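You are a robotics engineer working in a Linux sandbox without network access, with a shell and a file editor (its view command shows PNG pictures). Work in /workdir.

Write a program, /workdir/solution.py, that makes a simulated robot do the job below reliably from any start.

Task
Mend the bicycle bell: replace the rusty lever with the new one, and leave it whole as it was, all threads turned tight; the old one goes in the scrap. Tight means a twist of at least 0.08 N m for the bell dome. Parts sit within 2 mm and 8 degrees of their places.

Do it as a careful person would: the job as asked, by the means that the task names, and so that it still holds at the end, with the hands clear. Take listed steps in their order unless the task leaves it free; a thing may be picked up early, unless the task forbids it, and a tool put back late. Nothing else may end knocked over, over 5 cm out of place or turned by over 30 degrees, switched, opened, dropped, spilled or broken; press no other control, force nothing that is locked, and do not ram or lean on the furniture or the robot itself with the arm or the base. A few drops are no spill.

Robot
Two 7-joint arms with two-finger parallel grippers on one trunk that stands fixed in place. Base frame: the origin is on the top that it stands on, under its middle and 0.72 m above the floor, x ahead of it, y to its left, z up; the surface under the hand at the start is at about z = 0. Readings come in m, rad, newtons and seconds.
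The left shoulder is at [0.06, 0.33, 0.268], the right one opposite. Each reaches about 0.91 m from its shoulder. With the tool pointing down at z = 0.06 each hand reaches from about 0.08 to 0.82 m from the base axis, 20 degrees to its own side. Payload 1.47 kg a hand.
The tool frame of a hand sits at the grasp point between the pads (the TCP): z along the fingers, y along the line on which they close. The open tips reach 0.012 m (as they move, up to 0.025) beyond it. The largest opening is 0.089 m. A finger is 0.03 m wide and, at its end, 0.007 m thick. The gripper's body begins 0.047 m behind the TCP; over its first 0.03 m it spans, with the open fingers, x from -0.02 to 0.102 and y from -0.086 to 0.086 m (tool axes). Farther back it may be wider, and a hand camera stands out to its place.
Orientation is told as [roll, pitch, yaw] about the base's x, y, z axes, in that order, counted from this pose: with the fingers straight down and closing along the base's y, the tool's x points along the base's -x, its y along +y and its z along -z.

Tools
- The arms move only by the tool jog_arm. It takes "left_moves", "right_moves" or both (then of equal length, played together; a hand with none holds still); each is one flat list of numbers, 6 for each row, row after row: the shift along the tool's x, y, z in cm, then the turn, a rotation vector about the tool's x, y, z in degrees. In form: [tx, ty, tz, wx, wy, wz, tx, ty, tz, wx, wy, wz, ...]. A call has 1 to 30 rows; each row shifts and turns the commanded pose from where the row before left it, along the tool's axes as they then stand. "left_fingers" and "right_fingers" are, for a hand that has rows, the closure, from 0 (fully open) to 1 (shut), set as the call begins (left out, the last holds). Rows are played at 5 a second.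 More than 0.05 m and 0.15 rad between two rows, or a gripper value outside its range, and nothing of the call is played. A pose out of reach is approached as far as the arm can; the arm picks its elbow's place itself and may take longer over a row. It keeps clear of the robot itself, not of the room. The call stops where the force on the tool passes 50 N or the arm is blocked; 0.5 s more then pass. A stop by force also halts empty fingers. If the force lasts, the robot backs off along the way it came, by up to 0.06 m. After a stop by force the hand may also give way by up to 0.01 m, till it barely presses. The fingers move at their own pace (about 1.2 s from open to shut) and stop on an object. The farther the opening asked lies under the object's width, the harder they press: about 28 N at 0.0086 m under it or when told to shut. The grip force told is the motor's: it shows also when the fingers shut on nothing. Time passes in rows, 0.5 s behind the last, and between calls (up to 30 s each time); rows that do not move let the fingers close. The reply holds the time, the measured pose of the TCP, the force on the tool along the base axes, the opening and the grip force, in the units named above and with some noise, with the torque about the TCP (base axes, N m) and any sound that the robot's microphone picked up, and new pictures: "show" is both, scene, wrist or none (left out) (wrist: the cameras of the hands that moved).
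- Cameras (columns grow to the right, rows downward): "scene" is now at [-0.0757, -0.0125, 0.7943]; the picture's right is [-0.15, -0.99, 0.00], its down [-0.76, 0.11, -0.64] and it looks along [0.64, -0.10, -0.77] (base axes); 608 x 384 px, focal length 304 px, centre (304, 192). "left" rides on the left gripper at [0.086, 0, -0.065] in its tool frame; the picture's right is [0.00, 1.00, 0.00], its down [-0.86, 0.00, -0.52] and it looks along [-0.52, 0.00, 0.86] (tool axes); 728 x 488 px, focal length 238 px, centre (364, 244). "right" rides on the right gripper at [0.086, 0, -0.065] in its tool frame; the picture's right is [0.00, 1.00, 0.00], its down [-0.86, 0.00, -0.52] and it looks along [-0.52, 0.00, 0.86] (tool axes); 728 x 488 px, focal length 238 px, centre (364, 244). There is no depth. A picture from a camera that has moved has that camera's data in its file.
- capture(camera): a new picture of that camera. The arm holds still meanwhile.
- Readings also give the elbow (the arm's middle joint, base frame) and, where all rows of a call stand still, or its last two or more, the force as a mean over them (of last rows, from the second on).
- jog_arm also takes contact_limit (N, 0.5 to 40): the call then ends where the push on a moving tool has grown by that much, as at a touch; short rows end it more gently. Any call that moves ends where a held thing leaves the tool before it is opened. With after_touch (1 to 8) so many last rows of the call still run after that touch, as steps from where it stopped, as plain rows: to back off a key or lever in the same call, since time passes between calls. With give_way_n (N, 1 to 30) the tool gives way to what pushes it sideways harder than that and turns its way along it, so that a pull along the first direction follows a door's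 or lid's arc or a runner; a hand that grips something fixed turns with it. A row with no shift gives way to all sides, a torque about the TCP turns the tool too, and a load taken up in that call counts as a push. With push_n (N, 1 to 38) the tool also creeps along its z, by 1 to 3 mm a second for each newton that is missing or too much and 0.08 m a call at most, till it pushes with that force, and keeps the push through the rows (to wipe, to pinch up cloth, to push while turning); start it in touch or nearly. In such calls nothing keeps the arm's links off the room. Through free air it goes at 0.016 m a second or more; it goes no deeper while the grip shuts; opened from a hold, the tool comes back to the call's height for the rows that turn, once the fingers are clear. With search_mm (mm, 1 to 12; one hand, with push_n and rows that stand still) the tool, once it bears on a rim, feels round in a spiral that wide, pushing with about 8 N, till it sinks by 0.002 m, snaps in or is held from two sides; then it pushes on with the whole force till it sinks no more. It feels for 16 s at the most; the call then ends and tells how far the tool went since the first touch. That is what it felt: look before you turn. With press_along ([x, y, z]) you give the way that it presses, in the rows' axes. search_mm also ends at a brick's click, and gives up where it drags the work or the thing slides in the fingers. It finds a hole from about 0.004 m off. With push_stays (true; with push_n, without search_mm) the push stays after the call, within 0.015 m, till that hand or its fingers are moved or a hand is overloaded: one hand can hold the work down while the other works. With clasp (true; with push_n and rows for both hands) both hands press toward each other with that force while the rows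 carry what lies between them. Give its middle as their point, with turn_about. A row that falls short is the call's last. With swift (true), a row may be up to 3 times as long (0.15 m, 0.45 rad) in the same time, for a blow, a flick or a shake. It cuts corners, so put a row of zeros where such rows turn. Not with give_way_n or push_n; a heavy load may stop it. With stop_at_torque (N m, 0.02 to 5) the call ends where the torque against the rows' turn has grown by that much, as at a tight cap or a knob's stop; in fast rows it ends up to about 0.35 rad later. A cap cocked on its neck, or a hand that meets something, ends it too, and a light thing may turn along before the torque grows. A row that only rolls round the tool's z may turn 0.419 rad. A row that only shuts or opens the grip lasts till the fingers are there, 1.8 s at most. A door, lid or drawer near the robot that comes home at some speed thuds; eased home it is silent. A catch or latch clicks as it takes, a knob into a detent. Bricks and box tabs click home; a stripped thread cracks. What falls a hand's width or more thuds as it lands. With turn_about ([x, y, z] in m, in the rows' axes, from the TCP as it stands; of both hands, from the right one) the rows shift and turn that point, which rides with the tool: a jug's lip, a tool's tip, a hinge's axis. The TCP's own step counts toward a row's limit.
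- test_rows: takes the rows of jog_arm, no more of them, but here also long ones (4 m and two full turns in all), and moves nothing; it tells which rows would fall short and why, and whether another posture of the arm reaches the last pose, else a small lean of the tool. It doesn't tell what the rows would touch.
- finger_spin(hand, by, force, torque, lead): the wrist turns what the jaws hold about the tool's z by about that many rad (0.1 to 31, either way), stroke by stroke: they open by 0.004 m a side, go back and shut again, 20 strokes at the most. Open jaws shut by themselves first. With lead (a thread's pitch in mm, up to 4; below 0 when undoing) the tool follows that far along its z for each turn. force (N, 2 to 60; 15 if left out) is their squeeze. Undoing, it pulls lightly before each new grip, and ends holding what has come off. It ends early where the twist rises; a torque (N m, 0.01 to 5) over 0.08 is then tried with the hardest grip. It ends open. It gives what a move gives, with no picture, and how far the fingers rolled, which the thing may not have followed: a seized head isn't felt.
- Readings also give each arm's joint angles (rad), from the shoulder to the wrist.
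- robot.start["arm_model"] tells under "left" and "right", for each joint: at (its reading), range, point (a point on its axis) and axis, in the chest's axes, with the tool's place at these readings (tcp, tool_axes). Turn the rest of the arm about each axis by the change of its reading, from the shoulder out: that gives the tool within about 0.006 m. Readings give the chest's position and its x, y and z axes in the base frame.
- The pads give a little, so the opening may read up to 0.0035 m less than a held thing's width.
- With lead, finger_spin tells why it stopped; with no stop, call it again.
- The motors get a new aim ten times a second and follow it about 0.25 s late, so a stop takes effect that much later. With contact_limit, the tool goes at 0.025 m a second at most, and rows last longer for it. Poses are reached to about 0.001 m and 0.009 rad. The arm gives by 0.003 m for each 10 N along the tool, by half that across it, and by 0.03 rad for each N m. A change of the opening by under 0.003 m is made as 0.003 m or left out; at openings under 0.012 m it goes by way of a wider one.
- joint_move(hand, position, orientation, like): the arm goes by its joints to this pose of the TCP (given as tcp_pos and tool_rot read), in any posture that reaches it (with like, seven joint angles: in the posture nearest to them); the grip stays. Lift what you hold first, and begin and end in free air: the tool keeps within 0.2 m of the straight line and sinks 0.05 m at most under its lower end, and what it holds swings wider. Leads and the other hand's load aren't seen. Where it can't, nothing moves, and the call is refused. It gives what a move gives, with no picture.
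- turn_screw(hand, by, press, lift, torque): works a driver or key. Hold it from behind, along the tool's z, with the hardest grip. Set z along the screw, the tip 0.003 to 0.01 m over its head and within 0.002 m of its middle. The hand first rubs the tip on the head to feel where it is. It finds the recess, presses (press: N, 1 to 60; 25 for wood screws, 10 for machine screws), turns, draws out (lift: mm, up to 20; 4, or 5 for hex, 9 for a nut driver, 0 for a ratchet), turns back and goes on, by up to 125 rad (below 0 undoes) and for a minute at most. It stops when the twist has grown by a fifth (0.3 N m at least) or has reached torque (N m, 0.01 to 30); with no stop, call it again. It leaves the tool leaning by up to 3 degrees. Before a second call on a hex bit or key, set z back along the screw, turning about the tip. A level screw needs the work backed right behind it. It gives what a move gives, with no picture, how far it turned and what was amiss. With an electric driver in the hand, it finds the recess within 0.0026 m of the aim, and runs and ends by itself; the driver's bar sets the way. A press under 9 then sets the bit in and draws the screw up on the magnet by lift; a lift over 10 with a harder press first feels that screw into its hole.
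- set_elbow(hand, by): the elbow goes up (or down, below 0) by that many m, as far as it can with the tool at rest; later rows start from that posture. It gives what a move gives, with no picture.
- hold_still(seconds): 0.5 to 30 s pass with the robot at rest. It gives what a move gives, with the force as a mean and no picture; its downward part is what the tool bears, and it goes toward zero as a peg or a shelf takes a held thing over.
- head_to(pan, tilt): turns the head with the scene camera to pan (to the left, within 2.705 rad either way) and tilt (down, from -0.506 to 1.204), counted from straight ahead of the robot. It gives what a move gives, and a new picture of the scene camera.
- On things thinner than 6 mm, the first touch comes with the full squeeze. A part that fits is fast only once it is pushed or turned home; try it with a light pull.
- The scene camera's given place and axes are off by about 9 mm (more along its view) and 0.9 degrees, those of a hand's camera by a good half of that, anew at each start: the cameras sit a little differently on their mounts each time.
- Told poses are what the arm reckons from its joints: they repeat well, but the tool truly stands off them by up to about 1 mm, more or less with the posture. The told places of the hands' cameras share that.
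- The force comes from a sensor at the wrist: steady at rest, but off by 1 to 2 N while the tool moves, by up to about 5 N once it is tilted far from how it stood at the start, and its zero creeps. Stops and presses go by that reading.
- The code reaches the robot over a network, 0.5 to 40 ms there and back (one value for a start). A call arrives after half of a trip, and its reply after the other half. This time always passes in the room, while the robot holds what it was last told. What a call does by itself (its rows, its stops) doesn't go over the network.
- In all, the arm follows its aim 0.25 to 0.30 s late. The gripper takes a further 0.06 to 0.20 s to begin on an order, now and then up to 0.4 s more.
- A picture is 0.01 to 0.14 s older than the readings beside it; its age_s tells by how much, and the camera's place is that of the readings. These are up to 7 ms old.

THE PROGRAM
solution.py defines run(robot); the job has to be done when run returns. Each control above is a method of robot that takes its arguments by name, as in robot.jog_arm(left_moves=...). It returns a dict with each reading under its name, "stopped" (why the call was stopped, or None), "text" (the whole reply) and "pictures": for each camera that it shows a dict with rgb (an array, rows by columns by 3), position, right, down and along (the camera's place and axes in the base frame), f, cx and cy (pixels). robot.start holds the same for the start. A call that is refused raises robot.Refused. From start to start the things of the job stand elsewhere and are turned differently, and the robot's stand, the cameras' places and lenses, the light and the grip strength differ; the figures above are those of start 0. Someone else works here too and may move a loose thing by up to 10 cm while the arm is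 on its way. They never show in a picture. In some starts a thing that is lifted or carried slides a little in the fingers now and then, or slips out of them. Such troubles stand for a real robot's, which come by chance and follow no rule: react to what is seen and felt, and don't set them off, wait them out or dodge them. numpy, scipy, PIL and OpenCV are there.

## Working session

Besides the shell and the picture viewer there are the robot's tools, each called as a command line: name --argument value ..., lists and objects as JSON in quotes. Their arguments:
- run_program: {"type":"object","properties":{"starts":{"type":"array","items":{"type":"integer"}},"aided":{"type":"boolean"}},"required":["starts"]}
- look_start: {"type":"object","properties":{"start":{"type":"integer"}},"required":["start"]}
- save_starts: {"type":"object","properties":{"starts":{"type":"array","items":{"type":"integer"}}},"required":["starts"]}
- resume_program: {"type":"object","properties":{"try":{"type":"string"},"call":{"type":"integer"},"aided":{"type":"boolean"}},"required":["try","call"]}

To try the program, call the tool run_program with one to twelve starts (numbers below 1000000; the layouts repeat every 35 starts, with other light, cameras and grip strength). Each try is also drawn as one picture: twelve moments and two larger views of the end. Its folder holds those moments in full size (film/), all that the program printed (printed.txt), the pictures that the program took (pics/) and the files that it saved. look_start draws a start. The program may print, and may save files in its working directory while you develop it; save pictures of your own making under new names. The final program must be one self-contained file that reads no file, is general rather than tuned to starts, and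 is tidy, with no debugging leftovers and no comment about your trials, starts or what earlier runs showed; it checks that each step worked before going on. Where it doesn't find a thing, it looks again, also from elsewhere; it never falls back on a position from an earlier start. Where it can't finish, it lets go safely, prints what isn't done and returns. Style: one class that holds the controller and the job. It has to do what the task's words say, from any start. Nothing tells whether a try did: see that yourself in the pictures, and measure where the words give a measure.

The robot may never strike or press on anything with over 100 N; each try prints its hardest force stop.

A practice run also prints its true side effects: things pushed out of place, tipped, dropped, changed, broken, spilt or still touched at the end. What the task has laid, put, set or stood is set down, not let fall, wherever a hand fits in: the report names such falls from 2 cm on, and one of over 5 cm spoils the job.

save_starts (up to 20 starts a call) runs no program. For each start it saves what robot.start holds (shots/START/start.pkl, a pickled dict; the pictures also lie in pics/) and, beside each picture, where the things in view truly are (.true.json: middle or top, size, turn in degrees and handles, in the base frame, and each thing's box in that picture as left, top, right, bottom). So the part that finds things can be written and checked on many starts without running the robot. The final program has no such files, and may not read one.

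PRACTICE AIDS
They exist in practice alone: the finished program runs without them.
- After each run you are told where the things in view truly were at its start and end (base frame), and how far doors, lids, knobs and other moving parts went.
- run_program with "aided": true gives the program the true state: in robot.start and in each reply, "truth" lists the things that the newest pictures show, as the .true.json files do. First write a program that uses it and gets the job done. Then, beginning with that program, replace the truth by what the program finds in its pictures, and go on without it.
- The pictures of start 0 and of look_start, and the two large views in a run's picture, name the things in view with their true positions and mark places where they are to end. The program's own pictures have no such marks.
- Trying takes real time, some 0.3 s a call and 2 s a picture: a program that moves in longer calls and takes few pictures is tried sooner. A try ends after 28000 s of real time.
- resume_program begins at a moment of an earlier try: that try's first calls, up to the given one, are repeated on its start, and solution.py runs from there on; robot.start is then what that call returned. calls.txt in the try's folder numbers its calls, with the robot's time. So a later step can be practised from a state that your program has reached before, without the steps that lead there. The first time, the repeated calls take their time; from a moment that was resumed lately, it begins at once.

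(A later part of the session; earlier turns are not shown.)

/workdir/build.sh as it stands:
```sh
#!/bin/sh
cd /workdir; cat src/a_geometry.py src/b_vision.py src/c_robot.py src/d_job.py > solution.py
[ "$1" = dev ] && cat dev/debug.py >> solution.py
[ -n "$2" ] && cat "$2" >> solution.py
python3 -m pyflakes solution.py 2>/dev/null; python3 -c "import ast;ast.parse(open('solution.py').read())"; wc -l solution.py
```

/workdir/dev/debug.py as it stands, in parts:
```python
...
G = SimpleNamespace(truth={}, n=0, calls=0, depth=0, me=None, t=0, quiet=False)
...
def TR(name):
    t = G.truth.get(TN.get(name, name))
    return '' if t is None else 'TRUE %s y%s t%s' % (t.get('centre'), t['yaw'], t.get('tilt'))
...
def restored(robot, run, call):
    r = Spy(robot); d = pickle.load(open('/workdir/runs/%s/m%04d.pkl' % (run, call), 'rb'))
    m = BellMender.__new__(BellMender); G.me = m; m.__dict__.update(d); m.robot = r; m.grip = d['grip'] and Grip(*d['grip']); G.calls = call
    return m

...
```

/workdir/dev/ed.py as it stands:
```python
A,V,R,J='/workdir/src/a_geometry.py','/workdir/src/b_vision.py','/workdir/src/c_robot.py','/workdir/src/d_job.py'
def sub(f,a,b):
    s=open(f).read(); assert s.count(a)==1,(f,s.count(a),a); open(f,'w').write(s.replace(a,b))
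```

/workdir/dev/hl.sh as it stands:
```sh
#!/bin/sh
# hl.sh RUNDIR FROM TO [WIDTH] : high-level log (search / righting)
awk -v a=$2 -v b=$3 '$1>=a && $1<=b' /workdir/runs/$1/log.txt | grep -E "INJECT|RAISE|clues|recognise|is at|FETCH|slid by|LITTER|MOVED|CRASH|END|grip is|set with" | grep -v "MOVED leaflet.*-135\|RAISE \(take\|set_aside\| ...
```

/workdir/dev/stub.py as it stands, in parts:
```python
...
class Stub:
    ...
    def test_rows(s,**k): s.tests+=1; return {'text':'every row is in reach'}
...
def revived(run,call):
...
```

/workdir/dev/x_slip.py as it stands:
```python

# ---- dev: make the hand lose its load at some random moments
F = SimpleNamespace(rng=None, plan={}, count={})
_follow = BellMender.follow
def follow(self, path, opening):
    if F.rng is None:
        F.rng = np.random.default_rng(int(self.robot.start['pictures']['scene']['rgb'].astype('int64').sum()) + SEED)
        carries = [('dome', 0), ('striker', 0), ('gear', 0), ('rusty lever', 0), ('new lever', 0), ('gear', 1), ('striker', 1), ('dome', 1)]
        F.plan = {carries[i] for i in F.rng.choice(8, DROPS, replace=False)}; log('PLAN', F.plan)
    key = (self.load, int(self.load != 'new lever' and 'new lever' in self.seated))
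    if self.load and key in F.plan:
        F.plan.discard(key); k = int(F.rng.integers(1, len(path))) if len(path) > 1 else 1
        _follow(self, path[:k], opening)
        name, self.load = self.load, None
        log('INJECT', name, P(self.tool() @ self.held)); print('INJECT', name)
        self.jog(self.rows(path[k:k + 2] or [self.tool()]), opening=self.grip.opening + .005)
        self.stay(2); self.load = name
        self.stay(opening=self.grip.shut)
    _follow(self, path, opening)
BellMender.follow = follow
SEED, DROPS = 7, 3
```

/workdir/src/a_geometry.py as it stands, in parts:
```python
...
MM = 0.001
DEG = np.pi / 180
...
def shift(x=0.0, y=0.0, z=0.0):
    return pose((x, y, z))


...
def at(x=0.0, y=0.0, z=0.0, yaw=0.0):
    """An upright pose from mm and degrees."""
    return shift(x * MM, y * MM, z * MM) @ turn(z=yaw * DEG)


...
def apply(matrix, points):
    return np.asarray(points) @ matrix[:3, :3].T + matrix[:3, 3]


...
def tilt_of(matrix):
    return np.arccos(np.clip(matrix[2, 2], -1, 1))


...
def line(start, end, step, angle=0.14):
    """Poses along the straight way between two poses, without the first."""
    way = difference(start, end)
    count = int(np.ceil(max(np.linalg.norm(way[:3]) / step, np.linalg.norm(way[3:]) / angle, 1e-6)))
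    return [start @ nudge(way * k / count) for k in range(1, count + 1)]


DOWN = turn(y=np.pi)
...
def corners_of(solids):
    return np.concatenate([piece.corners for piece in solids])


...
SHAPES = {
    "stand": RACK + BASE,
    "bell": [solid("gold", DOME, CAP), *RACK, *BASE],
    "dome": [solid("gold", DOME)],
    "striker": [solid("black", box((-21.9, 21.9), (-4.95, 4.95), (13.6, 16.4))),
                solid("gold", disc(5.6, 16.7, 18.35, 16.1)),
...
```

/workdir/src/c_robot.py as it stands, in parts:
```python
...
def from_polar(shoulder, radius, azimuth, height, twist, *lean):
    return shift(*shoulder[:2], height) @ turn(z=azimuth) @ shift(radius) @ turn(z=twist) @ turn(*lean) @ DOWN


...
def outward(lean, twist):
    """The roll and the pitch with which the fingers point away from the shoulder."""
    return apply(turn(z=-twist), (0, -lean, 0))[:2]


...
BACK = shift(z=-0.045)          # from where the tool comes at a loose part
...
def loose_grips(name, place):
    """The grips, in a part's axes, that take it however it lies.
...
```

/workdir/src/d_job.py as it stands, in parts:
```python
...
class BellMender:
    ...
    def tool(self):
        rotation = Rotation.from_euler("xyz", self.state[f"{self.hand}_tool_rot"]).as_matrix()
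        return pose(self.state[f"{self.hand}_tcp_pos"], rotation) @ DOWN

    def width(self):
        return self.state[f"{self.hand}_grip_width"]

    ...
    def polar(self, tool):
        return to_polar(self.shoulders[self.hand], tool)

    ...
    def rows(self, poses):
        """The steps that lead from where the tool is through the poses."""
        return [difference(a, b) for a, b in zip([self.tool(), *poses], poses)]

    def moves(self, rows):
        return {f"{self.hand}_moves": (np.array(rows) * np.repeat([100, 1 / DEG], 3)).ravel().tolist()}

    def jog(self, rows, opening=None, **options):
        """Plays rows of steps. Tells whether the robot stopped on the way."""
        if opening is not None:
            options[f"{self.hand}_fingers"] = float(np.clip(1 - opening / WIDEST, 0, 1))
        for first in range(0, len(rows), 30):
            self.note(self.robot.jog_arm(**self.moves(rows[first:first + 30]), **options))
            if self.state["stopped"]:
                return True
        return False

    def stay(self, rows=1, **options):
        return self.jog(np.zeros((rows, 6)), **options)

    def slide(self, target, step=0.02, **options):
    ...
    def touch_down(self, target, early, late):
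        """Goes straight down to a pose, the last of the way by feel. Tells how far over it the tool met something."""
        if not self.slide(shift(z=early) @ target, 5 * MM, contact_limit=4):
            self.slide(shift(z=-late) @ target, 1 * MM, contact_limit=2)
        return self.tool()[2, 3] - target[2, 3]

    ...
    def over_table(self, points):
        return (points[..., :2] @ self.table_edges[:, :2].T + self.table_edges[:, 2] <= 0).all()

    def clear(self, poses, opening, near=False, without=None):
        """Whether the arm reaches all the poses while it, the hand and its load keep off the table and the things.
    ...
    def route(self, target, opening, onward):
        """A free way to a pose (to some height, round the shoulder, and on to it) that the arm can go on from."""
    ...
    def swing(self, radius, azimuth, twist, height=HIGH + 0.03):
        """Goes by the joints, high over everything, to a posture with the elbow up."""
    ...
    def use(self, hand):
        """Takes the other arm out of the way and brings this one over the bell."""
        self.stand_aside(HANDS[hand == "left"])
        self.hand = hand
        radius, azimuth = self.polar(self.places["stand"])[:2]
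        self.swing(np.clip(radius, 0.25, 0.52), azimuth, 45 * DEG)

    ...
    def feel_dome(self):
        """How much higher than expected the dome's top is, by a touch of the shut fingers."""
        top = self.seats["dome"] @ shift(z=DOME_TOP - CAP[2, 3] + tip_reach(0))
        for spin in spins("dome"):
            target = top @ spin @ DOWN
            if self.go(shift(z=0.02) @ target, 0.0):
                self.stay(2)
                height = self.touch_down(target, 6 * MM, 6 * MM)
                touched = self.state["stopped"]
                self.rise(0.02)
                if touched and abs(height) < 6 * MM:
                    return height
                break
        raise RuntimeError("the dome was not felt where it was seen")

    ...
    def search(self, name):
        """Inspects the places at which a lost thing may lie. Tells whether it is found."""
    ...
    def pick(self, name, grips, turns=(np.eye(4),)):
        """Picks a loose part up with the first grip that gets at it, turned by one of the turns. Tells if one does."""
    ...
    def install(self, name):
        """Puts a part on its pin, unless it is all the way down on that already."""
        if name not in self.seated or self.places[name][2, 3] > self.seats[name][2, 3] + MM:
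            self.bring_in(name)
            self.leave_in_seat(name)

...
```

```bash
cd /workdir; for s in 9 44 79 114 149 184; do ls -d runs/*_start$s 2>/dev/null; done | tr '\n' ' '; r=$(ls -d runs/*_start184 runs/*_start149 runs/*_start114 2>/dev/null | sort | tail -1); echo $r; awk '/INSTALL new lever/{c=1} c&&/CLOSE_ON/{n++} c{print; if(++k>45) exit}' $r/log.txt | grep -v " fit \|look v" | sed -E 's/  */ /g' | cut -c1-200 | head -30
cat > /tmp/t3.py <<'E'
exec(open('/workdir/dev/stub.py').read())
m=revived('047_start230',223)
m.lost={}; m.places['new lever']=at(152,-294,-0.3,-50)
name='new lever'; G=list(loose_grips(name,m.places[name])); print(len(G))
n=0
for g in G:
    t=m.places[name]@g.tool; pol=m.polar(t@BACK)
    onward=line(t@BACK,shift(z=2.5*MM)@t,0.01)
    a=15*DEG<pol[3]<345*DEG; b=m.clear([t@BACK],g.opening); c=m.clear(onward,g.opening,True,name)
    rad=(t[:2,3]-m.shoulders['right'][:2]); rad/=np.linalg.norm(rad)
    if a and b and c or n<0: print('w%.0f firm%d twist %.0f tilt %.0f out %.0f r %.0f'%(g.width/MM,g.least>3.1*MM,pol[3]/DEG,tilt_of(t@DOWN)/DEG,np.degrees(np.arcsin(-t[:2,2]@rad)),m.polar(t)[0]/MM))
E
python3 /tmp/t3.py
```

```text
runs/013_start9 runs/018_start9 runs/020_start9 runs/021_start9 runs/025_start9 runs/026_start9 runs/035_start44 
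294
w7 firm1 twist 313 tilt 30 out 16 r 113
w7 firm1 twist 96 tilt 58 out -23 r 105
w7 firm1 twist 92 tilt 68 out -24 r 104
w20 firm0 twist 116 tilt 42 out 7 r 106
w30 firm0 twist 240 tilt 42 out 11 r 106
w43 firm0 twist 43 tilt 30 out 18 r 110
w43 firm0 twist 223 tilt 30 out 18 r 110
w52 firm0 twist 26 tilt 30 out 25 r 109
w37 firm0 twist 321 tilt 30 out 20 r 111
w20 firm0 twist 76 tilt 45 out -2 r 104
w30 firm0 twist 58 tilt 45 out 12 r 107
w30 firm0 twist 285 tilt 58 out -5 r 102
w30 firm0 twist 54 tilt 58 out 16 r 108
w20 firm0 twist 70 tilt 58 out -0 r 104
w30 firm0 twist 52 tilt 68 out 19 r 109
w20 firm0 twist 67 tilt 68 out 2 r 104awk: fatal: cannot open file `/log.txt' for reading: No such file or directory
```

```bash
cd /workdir; r=runs/035_start44; awk '/INSTALL new lever/{c=1} c{print; if(++k>70) exit}' $r/log.txt | grep -v " fit \|look v" | sed -E 's/  */ /g' | cut -c1-200 | head -24
cat > dev/x_grid.py <<'E'

def _run(robot):
    m = restored(robot.r, '047_start230', 223); m.state = robot.start; r = robot.r
    m.hand = 'right'; sh = m.shoulders['right']; az = 18 * DEG
    def test(hand, poses):
        m.hand = hand
        t = r.test_rows(**m.moves(m.rows(poses)))['text']
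        return 'ok' if 'every row is in reach' in t else t
    import re
    for twist in (45, 90, 135, 180, 225, 270, 315):
        out = []
        for lean in (0, -10, -20, -30, -40):
            L = outward(lean * DEG, twist * DEG)
            now = m.polar(m.tool())
            way = [from_polar(sh, 0.25, az, 0.15, tw) for tw in np.linspace(now[3], twist * DEG, 4)] + [from_polar(sh, 0.22, az, 0.03, twist * DEG, *L)]
            radii = np.arange(0.2, 0.05, -0.01)
            t = test('right', way + [from_polar(sh, x, az, 0.03, twist * DEG, *L) for x in radii])
            k = re.search(r'\(row (\d+): ([^;]*)', t)
            out.append('%3.0f%s' % (1000 * radii[max(int(k.group(1)) - 7, 0)], k.group(2)[-4:]) if k else t[:20])
        print('twist', twist, out)
E
./build.sh dev dev/x_grid.py
```

```text
 154 218.3 INSTALL new lever
 154 218.3 TAKE new lever
 154 218.3 PICK new lever
 154 218.3 -> pick False
 154 218.3 FETCH new lever
 154 218.3 PICK new lever
 156 222.7 . r jog_a 15 {'right_fingers': 0.8} (278.2 -360.6 125.9 y176.0 t18.4) F [ 0.1 -0.8 -0.3] Tz -0.05 w17.9 el 15 
 157 226.2 . r jog_a 15 {'right_fingers': 0.8} (173.8 -272.5 69.1 y-107.5 t30.2) F [-0.2 -0.3 -0.8] Tz 0.02 w17.9 el 50 
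 157 226.2 CONFIRM new lever
 158 226.2 -> confirm True
 158 226.2 CLOSE_ON new lever
 159 227.2 . r jog_a 1 {'right_fingers': 0.8} (173.0 -280.6 55.3 y-107.6 t30.1) F [-0.5 -0.4 -0.9] Tz 0.03 w17.9 el 48 
 160 229.0 . r jog_a 6 {'contact_limit': 4} (167.8 -294.7 29.5 y-106.9 t29.7) F [-0.2 -0.4 -1.2] Tz -0.01 w17.9 el 41 
 161 230.4 . r jog_a 1 {'right_fingers': 1.0} (167.7 -294.7 29.5 y-106.8 t29.7) F [-0.1 -0.3 -1.2] Tz -0.01 w6.9 el 41 
 162 231.5 . r jog_a 3 (174.0 -273.7 68.8 y-106.8 t29.8) F [-0.5 -0.2 -1.2] Tz 0.01 w6.9 el 50 TRUE [0.162, -0.29, 0.046] y-177.0 t0
 162 231.5 -> pick True
 162 231.5 LAY_DOWN
 162 231.5 REACH_SPOT
 163 231.5 ~ right hand would fall short: row 14, 17 (row 14: the arm would meet the robot's body; short by 0.022 m and 0.122 rad; no clear posture reaches the last pose from here; it does with the to
 165 233.9 . r jog_a 8 (202.6 -183.6 69.2 y-153.5 t29.7) F [-0.4 -1.2 -1.1] Tz -0.07 w7.1 el 14 TRUE [0.183, -0.186, 0.047] y136.0 t0
 166 236.1 . r jog_a 8 (177.0 -72.8 64.7 y159.7 t30.2) F [-0.3 -1.2 -0.9] Tz -0.1 w7.1 el 18 TRUE [0.161, -0.06, 0.043] y90.0 t0
 167 236.1 HAS_SLID
 167 236.1 -> has_slid False
 168 238.4 . r jog_a 7 {'contact_limit': 4} (177.0 -74.2 34.1 y159.8 t29.5) F [-0.4 -1.1 -1. ] Tz -0.1 w7.1 el 14 TRUE [0.162, -0.061, 0.012] y90.0 t0
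1797 solution.py
```

resume_program --try "047_start230" --call 223 --aided true

```text
start 230: the program ran to its end; ended at 313 s after 35 calls; force stops 0; side effects: none; picture: runs/048_start230/film.png
truly, at the start (base frame, m): new lever middle [0.178, -0.225, 0.007], turned 97.0 degrees; bell dome middle [0.28, -0.3, 0.084], turned -90.0 degrees; rusty lever middle [0.252, -0.294, 0.073], turned -90.0 degrees; bikebell scrap top [0.29, -0.56, 0.004], turned -90.0 degrees; leaflet middle [0.537, -0.41, 0.133], turned -96.0 degrees; scrap middle [0.29, -0.56, 0.012], turned -90.0 degrees
truly, at the end (base frame, m): new lever middle [0.164, -0.296, 0.007], turned 59.0 degrees; double gear middle [0.381, -0.4, 0.006], turned -104.0 degrees; striker middle [0.361, -0.2, 0.009], turned -76.0 degrees; bell dome middle [0.381, -0.3, 0.013], turned -90.0 degrees; rusty lever middle [0.288, -0.561, 0.011], turned -152.0 degrees; bikebell scrap top [0.29, -0.56, 0.004], turned -90.0 degrees; leaflet middle [0.537, -0.41, 0.133], turned -96.0 degrees; scrap middle [0.29, -0.56, 0.012], turned -90.0 degrees
twist 45 ['200body', '140der)', '130body', '140body', '120body']
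twist 90 ['190body', '150body', '140body', '140body', '130body']
twist 135 ['180der)', '140body', '140body', '130body', '130body']
twist 180 ['180der)', '140body', '100body', ' 90body', ' 90body']
twist 225 ['180der)', '130der)', '130body', '120body', '120body']
twist 270 ['180der)', '150body', '140body', '140body', '130body']
twist 315 ['180der)', '140body', '130body', '130body', '130body']
```

```bash
cd /workdir; sed -i 's/^    import re$/    import re; m.stay(2, opening=0.018)/' dev/x_grid.py; ./build.sh dev dev/x_grid.py
```

```text
1797 solution.py
```

resume_program --try "047_start230" --call 223 --aided true

```text
start 230: the program ran to its end; ended at 315 s after 36 calls; force stops 0; side effects: none; picture: runs/049_start230/film.png
truly, at the start (base frame, m): new lever middle [0.178, -0.225, 0.007], turned 97.0 degrees; bell dome middle [0.28, -0.3, 0.084], turned -90.0 degrees; rusty lever middle [0.252, -0.294, 0.073], turned -90.0 degrees; bikebell scrap top [0.29, -0.56, 0.004], turned -90.0 degrees; leaflet middle [0.537, -0.41, 0.133], turned -96.0 degrees; scrap middle [0.29, -0.56, 0.012], turned -90.0 degrees
truly, at the end (base frame, m): new lever middle [0.164, -0.296, 0.007], turned 59.0 degrees; double gear middle [0.381, -0.4, 0.006], turned -104.0 degrees; striker middle [0.361, -0.2, 0.009], turned -76.0 degrees; bell dome middle [0.381, -0.3, 0.013], turned -90.0 degrees; rusty lever middle [0.288, -0.561, 0.011], turned -152.0 degrees; bikebell scrap top [0.29, -0.56, 0.004], turned -90.0 degrees; leaflet middle [0.537, -0.41, 0.133], turned -96.0 degrees; scrap middle [0.29, -0.56, 0.012], turned -90.0 degrees
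twist 45 ['200body', '140der)', '110body', '110body', '110body']
twist 90 ['190body', '140body', '130body', '120body', '110body']
twist 135 ['180der)', '140body', '110body', '110body', '110body']
twist 180 ['180der)', '140body', '100body', '100body', '100body']
twist 225 ['180der)', '130der)', '120der)', '110body', '110body']
twist 270 ['180der)', '140body', '130body', '110body', '110body']
twist 315 ['180der)', '140body', '120body', '110body', '110body']
```

```bash
cd /workdir; python3 - <<'E'
exec(open('/workdir/dev/ed.py').read())
sub(J, '''            return False
        path = self.route(target, width, onward[-1:])
''', '''            return False
        if abs(width - self.width()) > 0.01:
            self.stay(opening=opening)              # the test of reach goes by the fingers as they stand
        path = self.route(target, width, onward[-1:])
''')
sub(J, '''                self.stay(2)
                height = self.touch_down(target, 6 * MM, 6 * MM)
''', '''                height = self.touch_down(target, 6 * MM, 6 * MM)
''')
E
cat > dev/x_near.py <<'E'

def _run(robot):
    m = restored(robot.r, '047_start230', 223); m.state = robot.start
    m.lost = {}; m.places['new lever'] = at(152, -294, -0.3, -50)
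    m.install('new lever'); print(TR('new lever'))
E
./build.sh dev dev/x_near.py; grep -n "is at" runs/047_start230/log.txt | head -1
```

```text
1783 solution.py
365: 223  312.4    is at (152.0 -294.0 -0.5 y-50.4 t0.0) tilt 0 mid (161.9 -297.3 6.5 y0.0 t0.0) False TRUE [0.164, -0.296, 0.007] y59.0 t0
```

resume_program --try "047_start230" --call 223 --aided true

```text
start 230: the program ran to its end; ended at 364 s after 38 calls; force stops 0; side effects: none; picture: runs/050_start230/film.png
truly, at the start (base frame, m): new lever middle [0.178, -0.225, 0.007], turned 97.0 degrees; bell dome middle [0.28, -0.3, 0.084], turned -90.0 degrees; rusty lever middle [0.252, -0.294, 0.073], turned -90.0 degrees; bikebell scrap top [0.29, -0.56, 0.004], turned -90.0 degrees; leaflet middle [0.537, -0.41, 0.133], turned -96.0 degrees; scrap middle [0.29, -0.56, 0.012], turned -90.0 degrees
truly, at the end (base frame, m): new lever middle [0.252, -0.294, 0.073], turned -89.0 degrees; striker middle [0.361, -0.2, 0.009], turned -76.0 degrees; bell dome middle [0.381, -0.3, 0.013], turned -90.0 degrees; scrap middle [0.29, -0.56, 0.012], turned -90.0 degrees; leaflet middle [0.537, -0.41, 0.133], turned -96.0 degrees
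TRUE [0.252, -0.294, 0.073] y-89.0 t0
```

```bash
cd /workdir; cat > dev/x_mc.py <<'E'

def _run(robot):
    global CAP_CALLS
    CAP_CALLS = 10 ** 6
    m = restored(robot.r, '047_start230', 223); m.state = robot.start; G.quiet = True
    m.lost = {}; name = 'new lever'; m.use('right')
    class Found(Exception): pass
    def follow(path, opening): raise Found()
    rng = np.random.default_rng(1); cases = []
    while len(cases) < 60:
        r, az, yaw = rng.uniform(.08, .145), rng.uniform(-70, 120), rng.uniform(0, 360)
        p = shift(.06, -.33, m.level) @ at(yaw=az) @ shift(r) @ at(yaw=yaw) @ at(-10)
        c = apply(p, corners_of(SHAPES[name]))
        if np.hypot(c[:, 0] - .06, c[:, 1] + .33).min() > .068 and m.over_table(c): cases.append((r, az, yaw, p))
    res = {}
    for hand in ('right', 'left'):
        if hand == 'left': del m.follow; m.use('left')
        m.follow = follow
        for i, (r, az, yaw, p) in enumerate(cases):
            if i in res: continue
            m.places[name] = p; c0 = G.calls
            try: m.pick(name, list(loose_grips(name, p))[:400 if hand == 'right' else 60])
            except Found: res[i] = hand, G.calls - c0
    for i in sorted(range(len(cases)), key=lambda i: cases[i][0]): print('r%.0f az%.0f y%.0f' % (cases[i][0] * 1000, *cases[i][1:3]), res.get(i), end='; ')
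E
./build.sh dev dev/x_mc.py
```

```text
1802 solution.py
```

resume_program --try "047_start230" --call 223 --aided true

```text
start 230: the program ran to its end; ended at 517 s after 568 calls; force stops 0; side effects: none; picture: runs/051_start230/film.png
truly, at the start (base frame, m): new lever middle [0.178, -0.225, 0.007], turned 97.0 degrees; bell dome middle [0.28, -0.3, 0.084], turned -90.0 degrees; rusty lever middle [0.252, -0.294, 0.073], turned -90.0 degrees; bikebell scrap top [0.29, -0.56, 0.004], turned -90.0 degrees; leaflet middle [0.537, -0.41, 0.133], turned -96.0 degrees; scrap middle [0.29, -0.56, 0.012], turned -90.0 degrees
truly, at the end (base frame, m): new lever middle [0.164, -0.296, 0.007], turned 59.0 degrees; double gear middle [0.381, -0.4, 0.006], turned -104.0 degrees; striker middle [0.361, -0.2, 0.009], turned -76.0 degrees; bell dome middle [0.381, -0.3, 0.013], turned -90.0 degrees; rusty lever middle [0.288, -0.561, 0.011], turned -152.0 degrees; bikebell scrap top [0.29, -0.56, 0.004], turned -90.0 degrees
pick Found()
BUG pick Found()
BUG pick Found()
BUG pick Found()
BUG pick Found()
BUG pick Found()
BUG pick Found()
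BUG pick Found()
BUG pick Found()
BUG pick Found()
BUG pick Found()
BUG pick Found()
BUG pick Found()
BUG pick Found()
BUG pick Found()
BUG pick Found()
BUG pick Found()
BUG pick Found()
BUG pick Found()
BUG pick Found()
BUG pick Found()
BUG pick Found()
BUG pick Found()
BUG pick Found()
BUG pick Found()
BUG pick Found()
BUG pick Found()
BUG pick Found()
BUG pick Found()
BUG pick Found()
BUG pick Found()
BUG pick Found()
BUG pick Found()
BUG pick Found()
BUG pick Found()
BUG pick Found()
BUG pick Found()
BUG pick Found()
BUG pick Found()
BUG pick Found()
BUG pick Found()
BUG pick Found()
BUG pick Found()
BUG pick Found()
BUG pick Found()
BUG pick Found()
BUG pick Found()
BUG pick Found()
BUG pick Found()
BUG pick Found()
r84 az52 y307 ('right', 6); r85 az-21 y275 None; r87 az-31 y102 None; r90 az86 y246 ('right', 3); r91 az1 y114 None; r92 az5 y83 None; r92 az-55 y308 ('right', 1); r93 az118 y273 ('right', 4); r93 az-20 y270 None; r94 az51 y290 ('right', 4); r96 az76 y76 ('right', 2); r98 az-69 y232 ('right', 10); r98 az-39 y349 ('right', 1); r98 az22 y353 ('right', 3); r100 az5 y339 None; r100 az-11 y208 None; r101 az80 y109 ('right', 6); r102 az33 y71 ('right', 1); r103 az52 y137 ('right', 2); r104 az75 y10 ('right', 1); r104 az15 y132 None; r105 az26 y6 ('right', 2); r107 az56 y164 ('right', 4); r109 az-45 y145 ('right', 11); r112 az-30 y48 ('right', 1); r112 az115 y103 ('right', 4); r113 az79 y106 ('right', 4); r113 az27 y271 ('right', 4); r113 az111 y52 ('right', 2); r114 az-48 y224 ('right', 3); r118 az90 y262 ('right', 3); r119 az-21 y302 ('right', 2); r119 az83 y227 ('right', 1); r121 az62 y188 ('right', 2); r125 az25 y28 ('right', 1); r125 az-36 y143 ('right', 3); r125 az-46 y135 ('right', 2); r127 az89 y101 ('right', 2); r127 az54 y155 ('right', 1); r129 az14 y75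 ('right', 1); r129 az43 y330 ('right', 1); r130 az30 y54 ('right', 2); r130 az46 y330 ('right', 2); r131 az-34 y289 ('right', 2); r134 az98 y238 ('right', 2); r134 az8 y198 None; r134 az-58 y297 ('right', 2); r135 az4 y351 None; r135 az-46 y264 ('right', 1); r136 az97 y170 ('right', 1); r136 az50 y292 ('right', 1); r138 az10 y212 ('right', 1); r139 az-67 y109 ('right', 1); r142 az-11 y152 ('right', 2); r143 az68 y195 ('right', 2); r143 az-41 y174 ('right', 2); r143 az6 y106 ('right', 2); r143 az77 y285 ('right', 2); r145 az-24 y92 ('right', 1); r145 az-20 y306 ('right', 1);
```

```bash
cd /workdir; cat > dev/x_mc.py <<'E'

def _run(robot):
    global CAP_CALLS
    CAP_CALLS = 10 ** 6
    m = restored(robot.r, '047_start230', 223); m.state = robot.start; G.quiet = True
    m.lost = {}; name = 'new lever'
    class Found(BaseException): pass
    def follow(path, opening): raise Found()
    cases = [(85,-21,275),(87,-31,102),(91,1,114),(92,5,83),(93,-20,270),(100,5,339),(100,-11,208),(104,15,132),(134,8,198),(135,4,351)]
    m.use('left')
    for park, radius, height in ((-95, .3, .45), (-125, .3, .45)):
        m.hand = 'right'; m.swing(radius, park * DEG, np.pi, height); m.hand = 'left'; m.follow = follow; out = []
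        for r, az, yaw in cases:
            m.places[name] = p = shift(.06, -.33, m.level) @ at(yaw=az) @ shift(r * MM) @ at(yaw=yaw) @ at(-10); c0 = G.calls
            try: m.pick(name, list(loose_grips(name, p))[:70]); out.append((None, G.calls - c0))
            except Found: out.append(('ok', G.calls - c0))
        print(park, out, m.state['right_elbow'])
E
./build.sh dev dev/x_mc.py
```

```text
1795 solution.py
```

resume_program --try "047_start230" --call 223 --aided true

```text
start 230: the program ran to its end; ended at 519 s after 921 calls; force stops 0; side effects: none; picture: runs/052_start230/film.png
truly, at the start (base frame, m): new lever middle [0.178, -0.225, 0.007], turned 97.0 degrees; bell dome middle [0.28, -0.3, 0.084], turned -90.0 degrees; rusty lever middle [0.252, -0.294, 0.073], turned -90.0 degrees; bikebell scrap top [0.29, -0.56, 0.004], turned -90.0 degrees; leaflet middle [0.537, -0.41, 0.133], turned -96.0 degrees; scrap middle [0.29, -0.56, 0.012], turned -90.0 degrees
truly, at the end (base frame, m): new lever middle [0.164, -0.296, 0.007], turned 59.0 degrees; striker middle [0.361, -0.2, 0.009], turned -76.0 degrees; bell dome middle [0.381, -0.3, 0.013], turned -90.0 degrees; rusty lever middle [0.288, -0.561, 0.011], turned -152.0 degrees; bikebell scrap top [0.29, -0.56, 0.004], turned -90.0 degrees
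-95 [(None, 44), (None, 52), (None, 43), (None, 38), (None, 39), (None, 60), (None, 57), (None, 54), (None, 39), (None, 30)] [0.061, -0.2342, 0.5499]
-125 [(None, 44), (None, 52), (None, 43), (None, 40), (None, 39), (None, 60), (None, 56), (None, 54), (None, 39), (None, 30)] [0.106, -0.2461, 0.5501]
```

```bash
cd /workdir; awk 'length>120' src/*.py; ./build.sh dev dev/x_slip.py
```

```text
1799 solution.py
```

run_program --starts '[234,235,236,238,239,240,241,242,243,244,251,377]' --aided true

```text
start 234: the program ran to its end; ended at 894 s after 605 calls; force stops 0; side effects: none; picture: runs/053_start234/film.png
truly, at the start (base frame, m): new lever middle [0.21, -0.127, 0.007], turned -32.0 degrees; bell dome middle [0.28, -0.3, 0.084], turned -90.0 degrees; rusty lever middle [0.252, -0.294, 0.073], turned -90.0 degrees; bikebell scrap top [0.29, -0.56, 0.004], turned -90.0 degrees; scrap middle [0.29, -0.56, 0.012], turned -90.0 degrees; leaflet middle [0.54, -0.296, 0.133], turned -107.0 degrees
truly, at the end (base frame, m): new lever middle [0.252, -0.294, 0.073], turned -90.0 degrees; bell dome middle [0.28, -0.3, 0.084], turned -86.0 degrees; rusty lever middle [0.286, -0.557, 0.009], turned 132.0 degrees; bikebell scrap top [0.29, -0.56, 0.004], turned -90.0 degrees; leaflet middle [0.558, -0.301, 0.133], turned -107.0 degrees; scrap middle [0.29, -0.56, 0.012], turned -90.0 degrees
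INJECT striker
Mishap: the striker slipped out of the fingers.
Mishap: the hand did not get to where it was sent.
INJECT rusty lever
Mishap: the rusty lever slipped out of the fingers.
INJECT new lever
Mishap: the new lever slipped out of the fingers.
The bell is mended and the rusty lever is in the scrap.

start 235: the program ran to its end; ended at 803 s after 534 calls; force stops 0; side effects: bikebell lever old was dropped, not set down; picture: runs/053_start235/film.png
truly, at the start (base frame, m): new lever middle [0.256, -0.154, 0.007], turned 54.0 degrees; bell dome middle [0.28, -0.3, 0.084], turned -90.0 degrees; rusty lever middle [0.252, -0.294, 0.073], turned -90.0 degrees; bikebell scrap top [0.29, -0.56, 0.004], turned -90.0 degrees; leaflet middle [0.53, -0.313, 0.133], turned -111.0 degrees; scrap middle [0.29, -0.56, 0.012], turned -90.0 degrees
truly, at the end (base frame, m): new lever middle [0.256, -0.154, 0.007], turned 54.0 degrees; double gear middle [0.261, -0.059, 0.006], turned -40.0 degrees; striker middle [0.341, -0.12, 0.009], turned -63.0 degrees; bell dome middle [0.397, -0.199, 0.013], turned -38.0 degrees; rusty lever middle [0.368, -0.465, 0.007], turned 72.0 degrees; bikebell scrap top [0.29, -0.56, 0.004], turned -90.0 degrees; leaflet middle [0.534, -0.309, 0.133], turned -111.0 degrees
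INJECT dome
Mishap: the dome slipped out of the fingers.
INJECT rusty lever
Mishap: the rusty lever slipped out of the fingers.
Mishap: the fingers did not get hold of the rusty lever.
Mishap: neither hand gets at the rusty lever.
Mishap: neither hand gets at the rusty lever.
Mishap: neither hand gets at the rusty lever.
Mishap: neither hand gets at the rusty lever.
Mishap: neither hand gets at the rusty lever.
Mishap: neither hand gets at the rusty lever.
Mishap: neither hand gets at the rusty lever.
Mishap: neither hand gets at the rusty lever.
Not done: put the rusty lever in the scrap; fit the new lever; fit the gear; fit the striker; screw the dome on tight; set the new lever straight

start 236: the program ran to its end; ended at 1014 s after 683 calls; force stops 0; side effects: none; picture: runs/053_start236/film.png
truly, at the start (base frame, m): new lever middle [0.588, 0.032, 0.007], turned 127.0 degrees; bell dome middle [0.45, -0.07, 0.084], turned 0.0 degrees; rusty lever middle [0.444, -0.098, 0.073], turned 0.0 degrees; bikebell scrap top [0.71, -0.06, 0.004], turned 0.0 degrees; leaflet middle [0.574, 0.243, 0.133], turned -9.0 degrees
truly, at the end (base frame, m): new lever middle [0.444, -0.098, 0.073], turned 1.0 degrees; bell dome middle [0.45, -0.07, 0.084], turned -7.0 degrees; rusty lever middle [0.71, -0.06, 0.011], turned -8.0 degrees; bikebell scrap top [0.71, -0.06, 0.004], turned 0.0 degrees; scrap middle [0.71, -0.06, 0.012], turned 0.0 degrees; leaflet middle [0.35, 0.551, 0.133], turned 180.0 degrees; leaflet middle [0.574, 0.243, 0.133], turned -9.0 degrees
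INJECT striker
Mishap: the striker slipped out of the fingers.
INJECT new lever
Mishap: the new lever slipped out of the fingers.
Mishap: the fingers did not get hold of the new lever.
Mishap: the fingers did not get hold of the new lever.
Mishap: the gear is not where it was.
INJECT dome
Mishap: the dome slipped out of the fingers.
The bell is mended and the rusty lever is in the scrap.

start 238: the program ran to its end; ended at 799 s after 552 calls; force stops 0; side effects: none; picture: runs/053_start238/film.png
truly, at the start (base frame, m): new lever middle [0.528, 0.041, 0.007], turned -2.0 degrees; bell dome middle [0.55, -0.07, 0.084], turned 0.0 degrees; rusty lever middle [0.544, -0.098, 0.073], turned 0.0 degrees; bikebell scrap top [0.81, -0.06, 0.004], turned 0.0 degrees; leaflet middle [0.644, 0.225, 0.133], turned 2.0 degrees; leaflet middle [0.45, 0.551, 0.133], turned -180.0 degrees
truly, at the end (base frame, m): new lever middle [0.544, -0.097, 0.073], turned 0.0 degrees; bell dome middle [0.55, -0.07, 0.084], turned -108.0 degrees; rusty lever middle [0.813, -0.06, 0.011], turned -10.0 degrees; bikebell scrap top [0.81, -0.06, 0.004], turned 0.0 degrees; scrap middle [0.81, -0.06, 0.012], turned 0.0 degrees; leaflet middle [0.644, 0.225, 0.133], turned 2.0 degrees
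INJECT striker
Mishap: the striker slipped out of the fingers.
INJECT gear
Mishap: the gear slipped out of the fingers.
INJECT dome
Mishap: the dome slipped out of the fingers.
The bell is mended and the rusty lever is in the scrap.

start 239: the program ran to its end; ended at 1028 s after 718 calls; force stops 0; side effects: none; picture: runs/053_start239/film.png
truly, at the start (base frame, m): new lever middle [0.155, -0.147, 0.007], turned 87.0 degrees; bell dome middle [0.28, -0.3, 0.084], turned -90.0 degrees; rusty lever middle [0.252, -0.294, 0.073], turned -90.0 degrees; bikebell scrap top [0.29, -0.56, 0.004], turned -90.0 degrees; scrap middle [0.29, -0.56, 0.012], turned -90.0 degrees; leaflet middle [0.559, -0.38, 0.133], turned -105.0 degrees
truly, at the end (base frame, m): new lever middle [0.252, -0.294, 0.073], turned -90.0 degrees; double gear middle [0.438, -0.416, 0.006], turned -87.0 degrees; striker middle [0.361, -0.199, 0.009], turned 24.0 degrees; bell dome middle [0.38, -0.299, 0.013], turned -92.0 degrees; rusty lever middle [0.288, -0.559, 0.011], turned -150.0 degrees; bikebell scrap top [0.29, -0.56, 0.004], turned -90.0 degrees
INJECT striker
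Mishap: the striker slipped out of the fingers.
Mishap: the fingers did not get hold of the new lever.
INJECT gear
Mishap: the gear slipped out of the fingers.
Mishap: neither hand gets at the gear.
Mishap: neither hand gets at the gear.
Mishap: neither hand gets at the gear.
Mishap: neither hand gets at the gear.
Mishap: neither hand gets at the gear.
Mishap: neither hand gets at the gear.
Mishap: neither hand gets at the gear.
Mishap: neither hand gets at the gear.
Mishap: neither hand gets at the gear.
Not done: fit the gear; fit the striker; screw the dome on tight; set the new lever straight

start 240: the program ran to its end; ended at 757 s after 491 calls; force stops 0; side effects: none; picture: runs/053_start240/film.png
truly, at the start (base frame, m): new lever middle [0.367, -0.168, 0.007], turned 162.0 degrees; bell dome middle [0.28, -0.3, 0.084], turned -90.0 degrees; rusty lever middle [0.252, -0.294, 0.073], turned -90.0 degrees; bikebell scrap top [0.29, -0.56, 0.004], turned -90.0 degrees; scrap middle [0.29, -0.56, 0.012], turned -90.0 degrees; leaflet middle [0.558, -0.267, 0.133], turned -76.0 degrees
truly, at the end (base frame, m): new lever middle [0.367, -0.168, 0.007], turned 162.0 degrees; double gear middle [0.277, -0.315, 0.072], turned -90.0 degrees; striker middle [0.299, -0.306, 0.015], turned 169.0 degrees; bell dome middle [0.38, -0.3, 0.013], turned -92.0 degrees; rusty lever middle [0.252, -0.294, 0.073], turned -90.0 degrees; bikebell scrap top [0.29, -0.56, 0.004], turned -90.0 degrees
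INJECT striker
Mishap: the striker slipped out of the fingers.
Mishap: neither hand gets at the striker.
Mishap: neither hand gets at the striker.
Mishap: neither hand gets at the striker.
Mishap: neither hand gets at the striker.
Mishap: neither hand gets at the striker.
Mishap: neither hand gets at the striker.
Mishap: neither hand gets at the striker.
Mishap: neither hand gets at the striker.
Mishap: neither hand gets at the striker.
Not done: take the striker off; take the gear off; put the rusty lever in the scrap; fit the new lever; fit the gear; fit the striker; screw the dome on tight; set the new lever straight

start 241: the program ran to its end; ended at 770 s after 508 calls; force stops 0; side effects: bikebell lever old was dropped, not set down; picture: runs/053_start241/film.png
truly, at the start (base frame, m): new lever middle [0.404, -0.084, 0.007], turned 21.0 degrees; bell dome middle [0.55, -0.07, 0.084], turned 0.0 degrees; rusty lever middle [0.544, -0.098, 0.073], turned 0.0 degrees; bikebell scrap top [0.81, -0.06, 0.004], turned 0.0 degrees; leaflet middle [0.685, 0.211, 0.133], turned -9.0 degrees
truly, at the end (base frame, m): new lever middle [0.544, -0.098, 0.073], turned 0.0 degrees; bell dome middle [0.55, -0.07, 0.084], turned 5.0 degrees; rusty lever middle [0.789, -0.052, 0.011], turned -22.0 degrees; bikebell scrap top [0.81, -0.06, 0.004], turned 0.0 degrees; scrap middle [0.81, -0.06, 0.012], turned 0.0 degrees; leaflet middle [0.685, 0.211, 0.133], turned -9.0 degrees
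INJECT gear
Mishap: the gear slipped out of the fingers.
Mishap: the hand did not get to where it was sent.
Mishap: the hand did not get to where it was sent.
Mishap: the hand did not get to where it was sent.
INJECT rusty lever
Mishap: the rusty lever slipped out of the fingers.
INJECT striker
Mishap: the striker slipped out of the fingers.
The bell is mended and the rusty lever is in the scrap.

start 242: the program ran to its end; ended at 827 s after 564 calls; force stops 0; side effects: none; picture: runs/053_start242/film.png
truly, at the start (base frame, m): new lever middle [0.5, -0.234, 0.007], turned 48.0 degrees; bell dome middle [0.55, -0.07, 0.084], turned 0.0 degrees; rusty lever middle [0.544, -0.098, 0.073], turned 0.0 degrees; bikebell scrap top [0.81, -0.06, 0.004], turned 0.0 degrees; leaflet middle [0.67, 0.236, 0.133], turned 13.0 degrees
truly, at the end (base frame, m): new lever middle [0.544, -0.098, 0.073], turned 0.0 degrees; bell dome middle [0.55, -0.07, 0.084], turned 6.0 degrees; rusty lever middle [0.81, -0.059, 0.011], turned 64.0 degrees; bikebell scrap top [0.81, -0.06, 0.004], turned 0.0 degrees; scrap middle [0.81, -0.06, 0.012], turned 0.0 degrees; leaflet middle [0.67, 0.236, 0.133], turned 13.0 degrees
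INJECT striker
Mishap: the striker slipped out of the fingers.
INJECT rusty lever
Mishap: the rusty lever slipped out of the fingers.
Mishap: the striker is not where it was.
INJECT striker
Mishap: the striker slipped out of the fingers.
The bell is mended and the rusty lever is in the scrap.

start 243: the program ran to its end; ended at 721 s after 510 calls; force stops 0; side effects: none; picture: runs/053_start243/film.png
truly, at the start (base frame, m): new lever middle [0.188, -0.251, 0.007], turned -21.0 degrees; bell dome middle [0.28, -0.3, 0.084], turned -90.0 degrees; rusty lever middle [0.252, -0.294, 0.073], turned -90.0 degrees; bikebell scrap top [0.29, -0.56, 0.004], turned -90.0 degrees; leaflet middle [0.501, -0.275, 0.133], turned -97.0 degrees; scrap middle [0.29, -0.56, 0.012], turned -90.0 degrees
truly, at the end (base frame, m): new lever middle [0.252, -0.294, 0.073], turned -90.0 degrees; bell dome middle [0.28, -0.3, 0.084], turned 115.0 degrees; rusty lever middle [0.288, -0.559, 0.011], turned -151.0 degrees; bikebell scrap top [0.29, -0.56, 0.004], turned -90.0 degrees; leaflet middle [0.501, -0.275, 0.133], turned -97.0 degrees; scrap middle [0.29, -0.56, 0.012], turned -90.0 degrees
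INJECT dome
Mishap: the dome slipped out of the fingers.
INJECT gear
Mishap: the gear slipped out of the fingers.
INJECT new lever
Mishap: the new lever slipped out of the fingers.
Mishap: the striker has slid in the fingers.
The bell is mended and the rusty lever is in the scrap.

start 244: the program ran to its end; ended at 888 s after 587 calls; force stops 0; side effects: none; picture: runs/053_start244/film.png
truly, at the start (base frame, m): new lever middle [0.155, -0.2, 0.007], turned 6.0 degrees; bell dome middle [0.28, -0.3, 0.084], turned -90.0 degrees; rusty lever middle [0.252, -0.294, 0.073], turned -90.0 degrees; bikebell scrap top [0.29, -0.56, 0.004], turned -90.0 degrees; leaflet middle [0.466, -0.206, 0.133], turned -98.0 degrees; scrap middle [0.29, -0.56, 0.012], turned -90.0 degrees
truly, at the end (base frame, m): new lever middle [0.252, -0.294, 0.073], turned -90.0 degrees; bell dome middle [0.28, -0.3, 0.084], turned -83.0 degrees; rusty lever middle [0.283, -0.559, 0.011], turned 114.0 degrees; bikebell scrap top [0.29, -0.561, 0.004], turned -90.0 degrees; leaflet middle [0.466, -0.206, 0.133], turned -98.0 degrees; scrap middle [0.29, -0.561, 0.012], turned -90.0 degrees
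INJECT dome
Mishap: the dome slipped out of the fingers.
INJECT rusty lever
Mishap: the rusty lever slipped out of the fingers.
INJECT new lever
Mishap: the new lever slipped out of the fingers.
The bell is mended and the rusty lever is in the scrap.

start 251: the program ran to its end; ended at 1078 s after 752 calls; force stops 0; side effects: none; picture: runs/053_start251/film.png
truly, at the start (base frame, m): new lever middle [0.632, 0.147, 0.007], turned -18.0 degrees; bell dome middle [0.509, 0.269, 0.084], turned 45.0 degrees; rusty lever middle [0.525, 0.245, 0.073], turned 45.0 degrees; bikebell scrap top [0.686, 0.46, 0.004], turned 45.0 degrees; leaflet middle [0.368, 0.444, 0.133], turned 55.0 degrees; scrap middle [0.686, 0.46, 0.012], turned 45.0 degrees
truly, at the end (base frame, m): new lever middle [0.632, 0.147, 0.007], turned -18.0 degrees; double gear middle [0.591, 0.377, 0.007], turned 74.0 degrees; striker middle [0.639, 0.26, 0.009], turned 83.0 degrees; bell dome middle [0.54, 0.16, 0.013], turned 40.0 degrees; rusty lever middle [0.525, 0.245, 0.073], turned 45.0 degrees; bikebell scrap top [0.686, 0.46, 0.004], turned 45.0 degrees; leaflet middle [-0.001, 0.637, 0.133], turned -135.0 degrees; leaflet middle [0.368, 0.444, 0.133], turned 55.0 degrees
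INJECT striker
Mishap: the striker slipped out of the fingers.
INJECT gear
Mishap: the gear slipped out of the fingers.
Mishap: neither hand gets at the gear.
Mishap: neither hand gets at the gear.
Mishap: neither hand gets at the gear.
Mishap: neither hand gets at the gear.
Mishap: neither hand gets at the gear.
Mishap: neither hand gets at the gear.
Mishap: neither hand gets at the gear.
Mishap: neither hand gets at the gear.
Mishap: neither hand gets at the gear.
Not done: take the gear off; put the rusty lever in the scrap; fit the new lever; fit the gear; fit the striker; screw the dome on tight; set the new lever straight

start 377: the program ran to its end; ended at 934 s after 632 calls; force stops 0; side effects: none; picture: runs/053_start377/film.png
truly, at the start (base frame, m): new lever middle [0.551, -0.063, 0.007], turned 119.0 degrees; bell dome middle [0.438, 0.127, 0.084], turned 45.0 degrees; rusty lever middle [0.454, 0.104, 0.073], turned 45.0 degrees; bikebell scrap top [0.615, 0.318, 0.004], turned 45.0 degrees; leaflet middle [0.212, 0.237, 0.133], turned 43.0 degrees
truly, at the end (base frame, m): new lever middle [0.454, 0.104, 0.073], turned 45.0 degrees; bell dome middle [0.438, 0.127, 0.084], turned 61.0 degrees; rusty lever middle [0.616, 0.317, 0.011], turned 84.0 degrees; bikebell scrap top [0.615, 0.318, 0.004], turned 45.0 degrees; leaflet middle [0.228, 0.228, 0.133], turned 45.0 degrees; scrap middle [0.615, 0.318, 0.012], turned 45.0 degrees
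INJECT dome
Mishap: the dome slipped out of the fingers.
INJECT new lever
Mishap: the new lever slipped out of the fingers.
Mishap: the new lever is not where it was.
INJECT gear
Mishap: the gear slipped out of the fingers.
The bell is mended and the rusty lever is in the scrap.
```

```bash
cd /workdir; for s in 235 239 240 251 241; do echo == $s; sh dev/hl.sh 053_start$s 60 1300 150 | grep -v "clues\|recogn" | awk '!seen[substr($0,5)]++' | tail -9 | head -9; done; python3 - <<'E'
import cv2,numpy as np
L=[cv2.imread(f'/workdir/runs/053_start{s}/film.png')[600:1000] for s in (235,239,240,251)]
cv2.imwrite('/workdir/view/ends.png',np.vstack(L))
E
```

```text
== 235
218 is at (348 -465 -0 y-42 t0) tilt 0 mid (359 -467 6 y0 t0) False TRUE [0.36,-0.467,0.007] y68 t0
228 MOVED rusty lever [0.36,-0.467,0.007] 68 0 -> [0.367,-0.467,0.007] 73 0
228 MOVED leaflet [0.53,-0.313,0.133] -111 0 -> [0.533,-0.309,0.133] -111 0
228 RAISE close_on the fingers did not get hold of the rusty lever
250 is at (357 -465 -0 y-37 t0) tilt 0 mid (368 -465 6 y0 t0) False TRUE [0.368,-0.465,0.007] y72 t0
250 FETCH rusty lever
288 is at (356 -465 -0 y-37 t0) tilt 0 mid (368 -465 6 y0 t0) False TRUE [0.368,-0.465,0.007] y72 t0
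478 is at (357 -464 -0 y-37 t0) tilt 0 mid (368 -465 6 y0 t0) False TRUE [0.368,-0.465,0.007] y72 t0
534 END real 899 s cpu 98
== 239
347 MOVED double gear [0.299,-0.329,0.107] -91 1 -> [0.436,-0.415,0.007] -88 166
348 MOVED double gear [0.436,-0.415,0.007] -88 166 -> [0.438,-0.416,0.006] -87 180
404 is at (437 -416 -0 y73 t0) tilt 0 mid (437 -416 5 y0 t0) False TRUE [0.438,-0.416,0.006] y-87 t180
404 FETCH gear
478 is at (437 -416 11 y-5 t0) tilt 180 mid (437 -416 5 y0 t0) False TRUE [0.438,-0.416,0.006] y-87 t180
552 is at (437 -416 -0 y14 t0) tilt 0 mid (437 -416 5 y0 t0) False TRUE [0.438,-0.416,0.006] y-87 t180
589 is at (437 -415 -0 y14 t0) tilt 0 mid (437 -415 5 y0 t0) False TRUE [0.438,-0.416,0.006] y-87 t180
700 is at (437 -416 11 y3 t0) tilt 180 mid (437 -416 5 y0 t0) False TRUE [0.438,-0.416,0.006] y-87 t180
718 END real 1137 s cpu 126
== 240
100 slid by [0 -0 3 0 0 0] TRUE [0.381,-0,0.05] y-92 t0
120 INJECT striker (351 -358 100 y-104 t0)
121 MOVED striker [0.352,-0.359,0.11] -104 0 -> [0.299,-0.306,0.015] 169 180
123 RAISE reach_spot the striker slipped out of the fingers
161 is at (298 -306 23 y168 t0) tilt 180 mid (298 -306 14 y0 t0) False TRUE [0.299,-0.306,0.015] y169 t180
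161 FETCH striker
200 is at (298 -306 23 y169 t0) tilt 180 mid (298 -306 14 y0 t0) False TRUE [0.299,-0.306,0.015] y169 t180
491 END real 905 s cpu 140
== 251
351 RAISE reach_spot the gear slipped out of the fingers
404 is at (587 377 2 y-131 t43) tilt 43 mid (592 376 7 y0 t0) False TRUE [0.591,0.377,0.007] y74 t42
404 FETCH gear
445 is at (588 377 1 y-133 t39) tilt 40 mid (592 376 6 y0 t0) False TRUE [0.591,0.377,0.007] y74 t42
486 is at (587 378 2 y-132 t43) tilt 43 mid (592 376 7 y0 t0) False TRUE [0.591,0.377,0.007] y74 t42
609 is at (587 377 2 y-130 t43) tilt 43 mid (592 376 7 y0 t0) False TRUE [0.591,0.377,0.007] y74 t42
691 is at (587 377 2 y-131 t43) tilt 43 mid (592 375 7 y0 t0) False TRUE [0.591,0.377,0.007] y74 t42
732 is at (587 377 2 y-133 t43) tilt 43 mid (591 375 7 y0 t0) False TRUE [0.591,0.377,0.007] y74 t42
752 END real 1198 s cpu 124
== 241
231 RAISE reach_tray the rusty lever slipped out of the fingers
268 is at (789 -41 3 y-132 t0) tilt 0 mid (788 -52 10 y0 t0) False TRUE [0.789,-0.052,0.011] y-22 t0
320 INJECT striker (538 39 71 y9 t1)
321 MOVED striker [0.539,0.04,0.081] 10 0 -> [0.456,-0.019,0.009] -122 180
358 is at (455 -19 17 y58 t0) tilt 180 mid (455 -19 8 y0 t0) False TRUE [0.456,-0.019,0.009] y-122 t180
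358 FETCH striker
375 MOVED striker [0.458,0.021,0.027] -47 80 -> [0.437,0.045,0.01] -49 36
395 is at (440 41 1 y-48 t35) tilt 36 mid (434 47 14 y0 t0) False TRUE [0.437,0.045,0.01] y-49 t36
508 END real 951 s cpu 70
```

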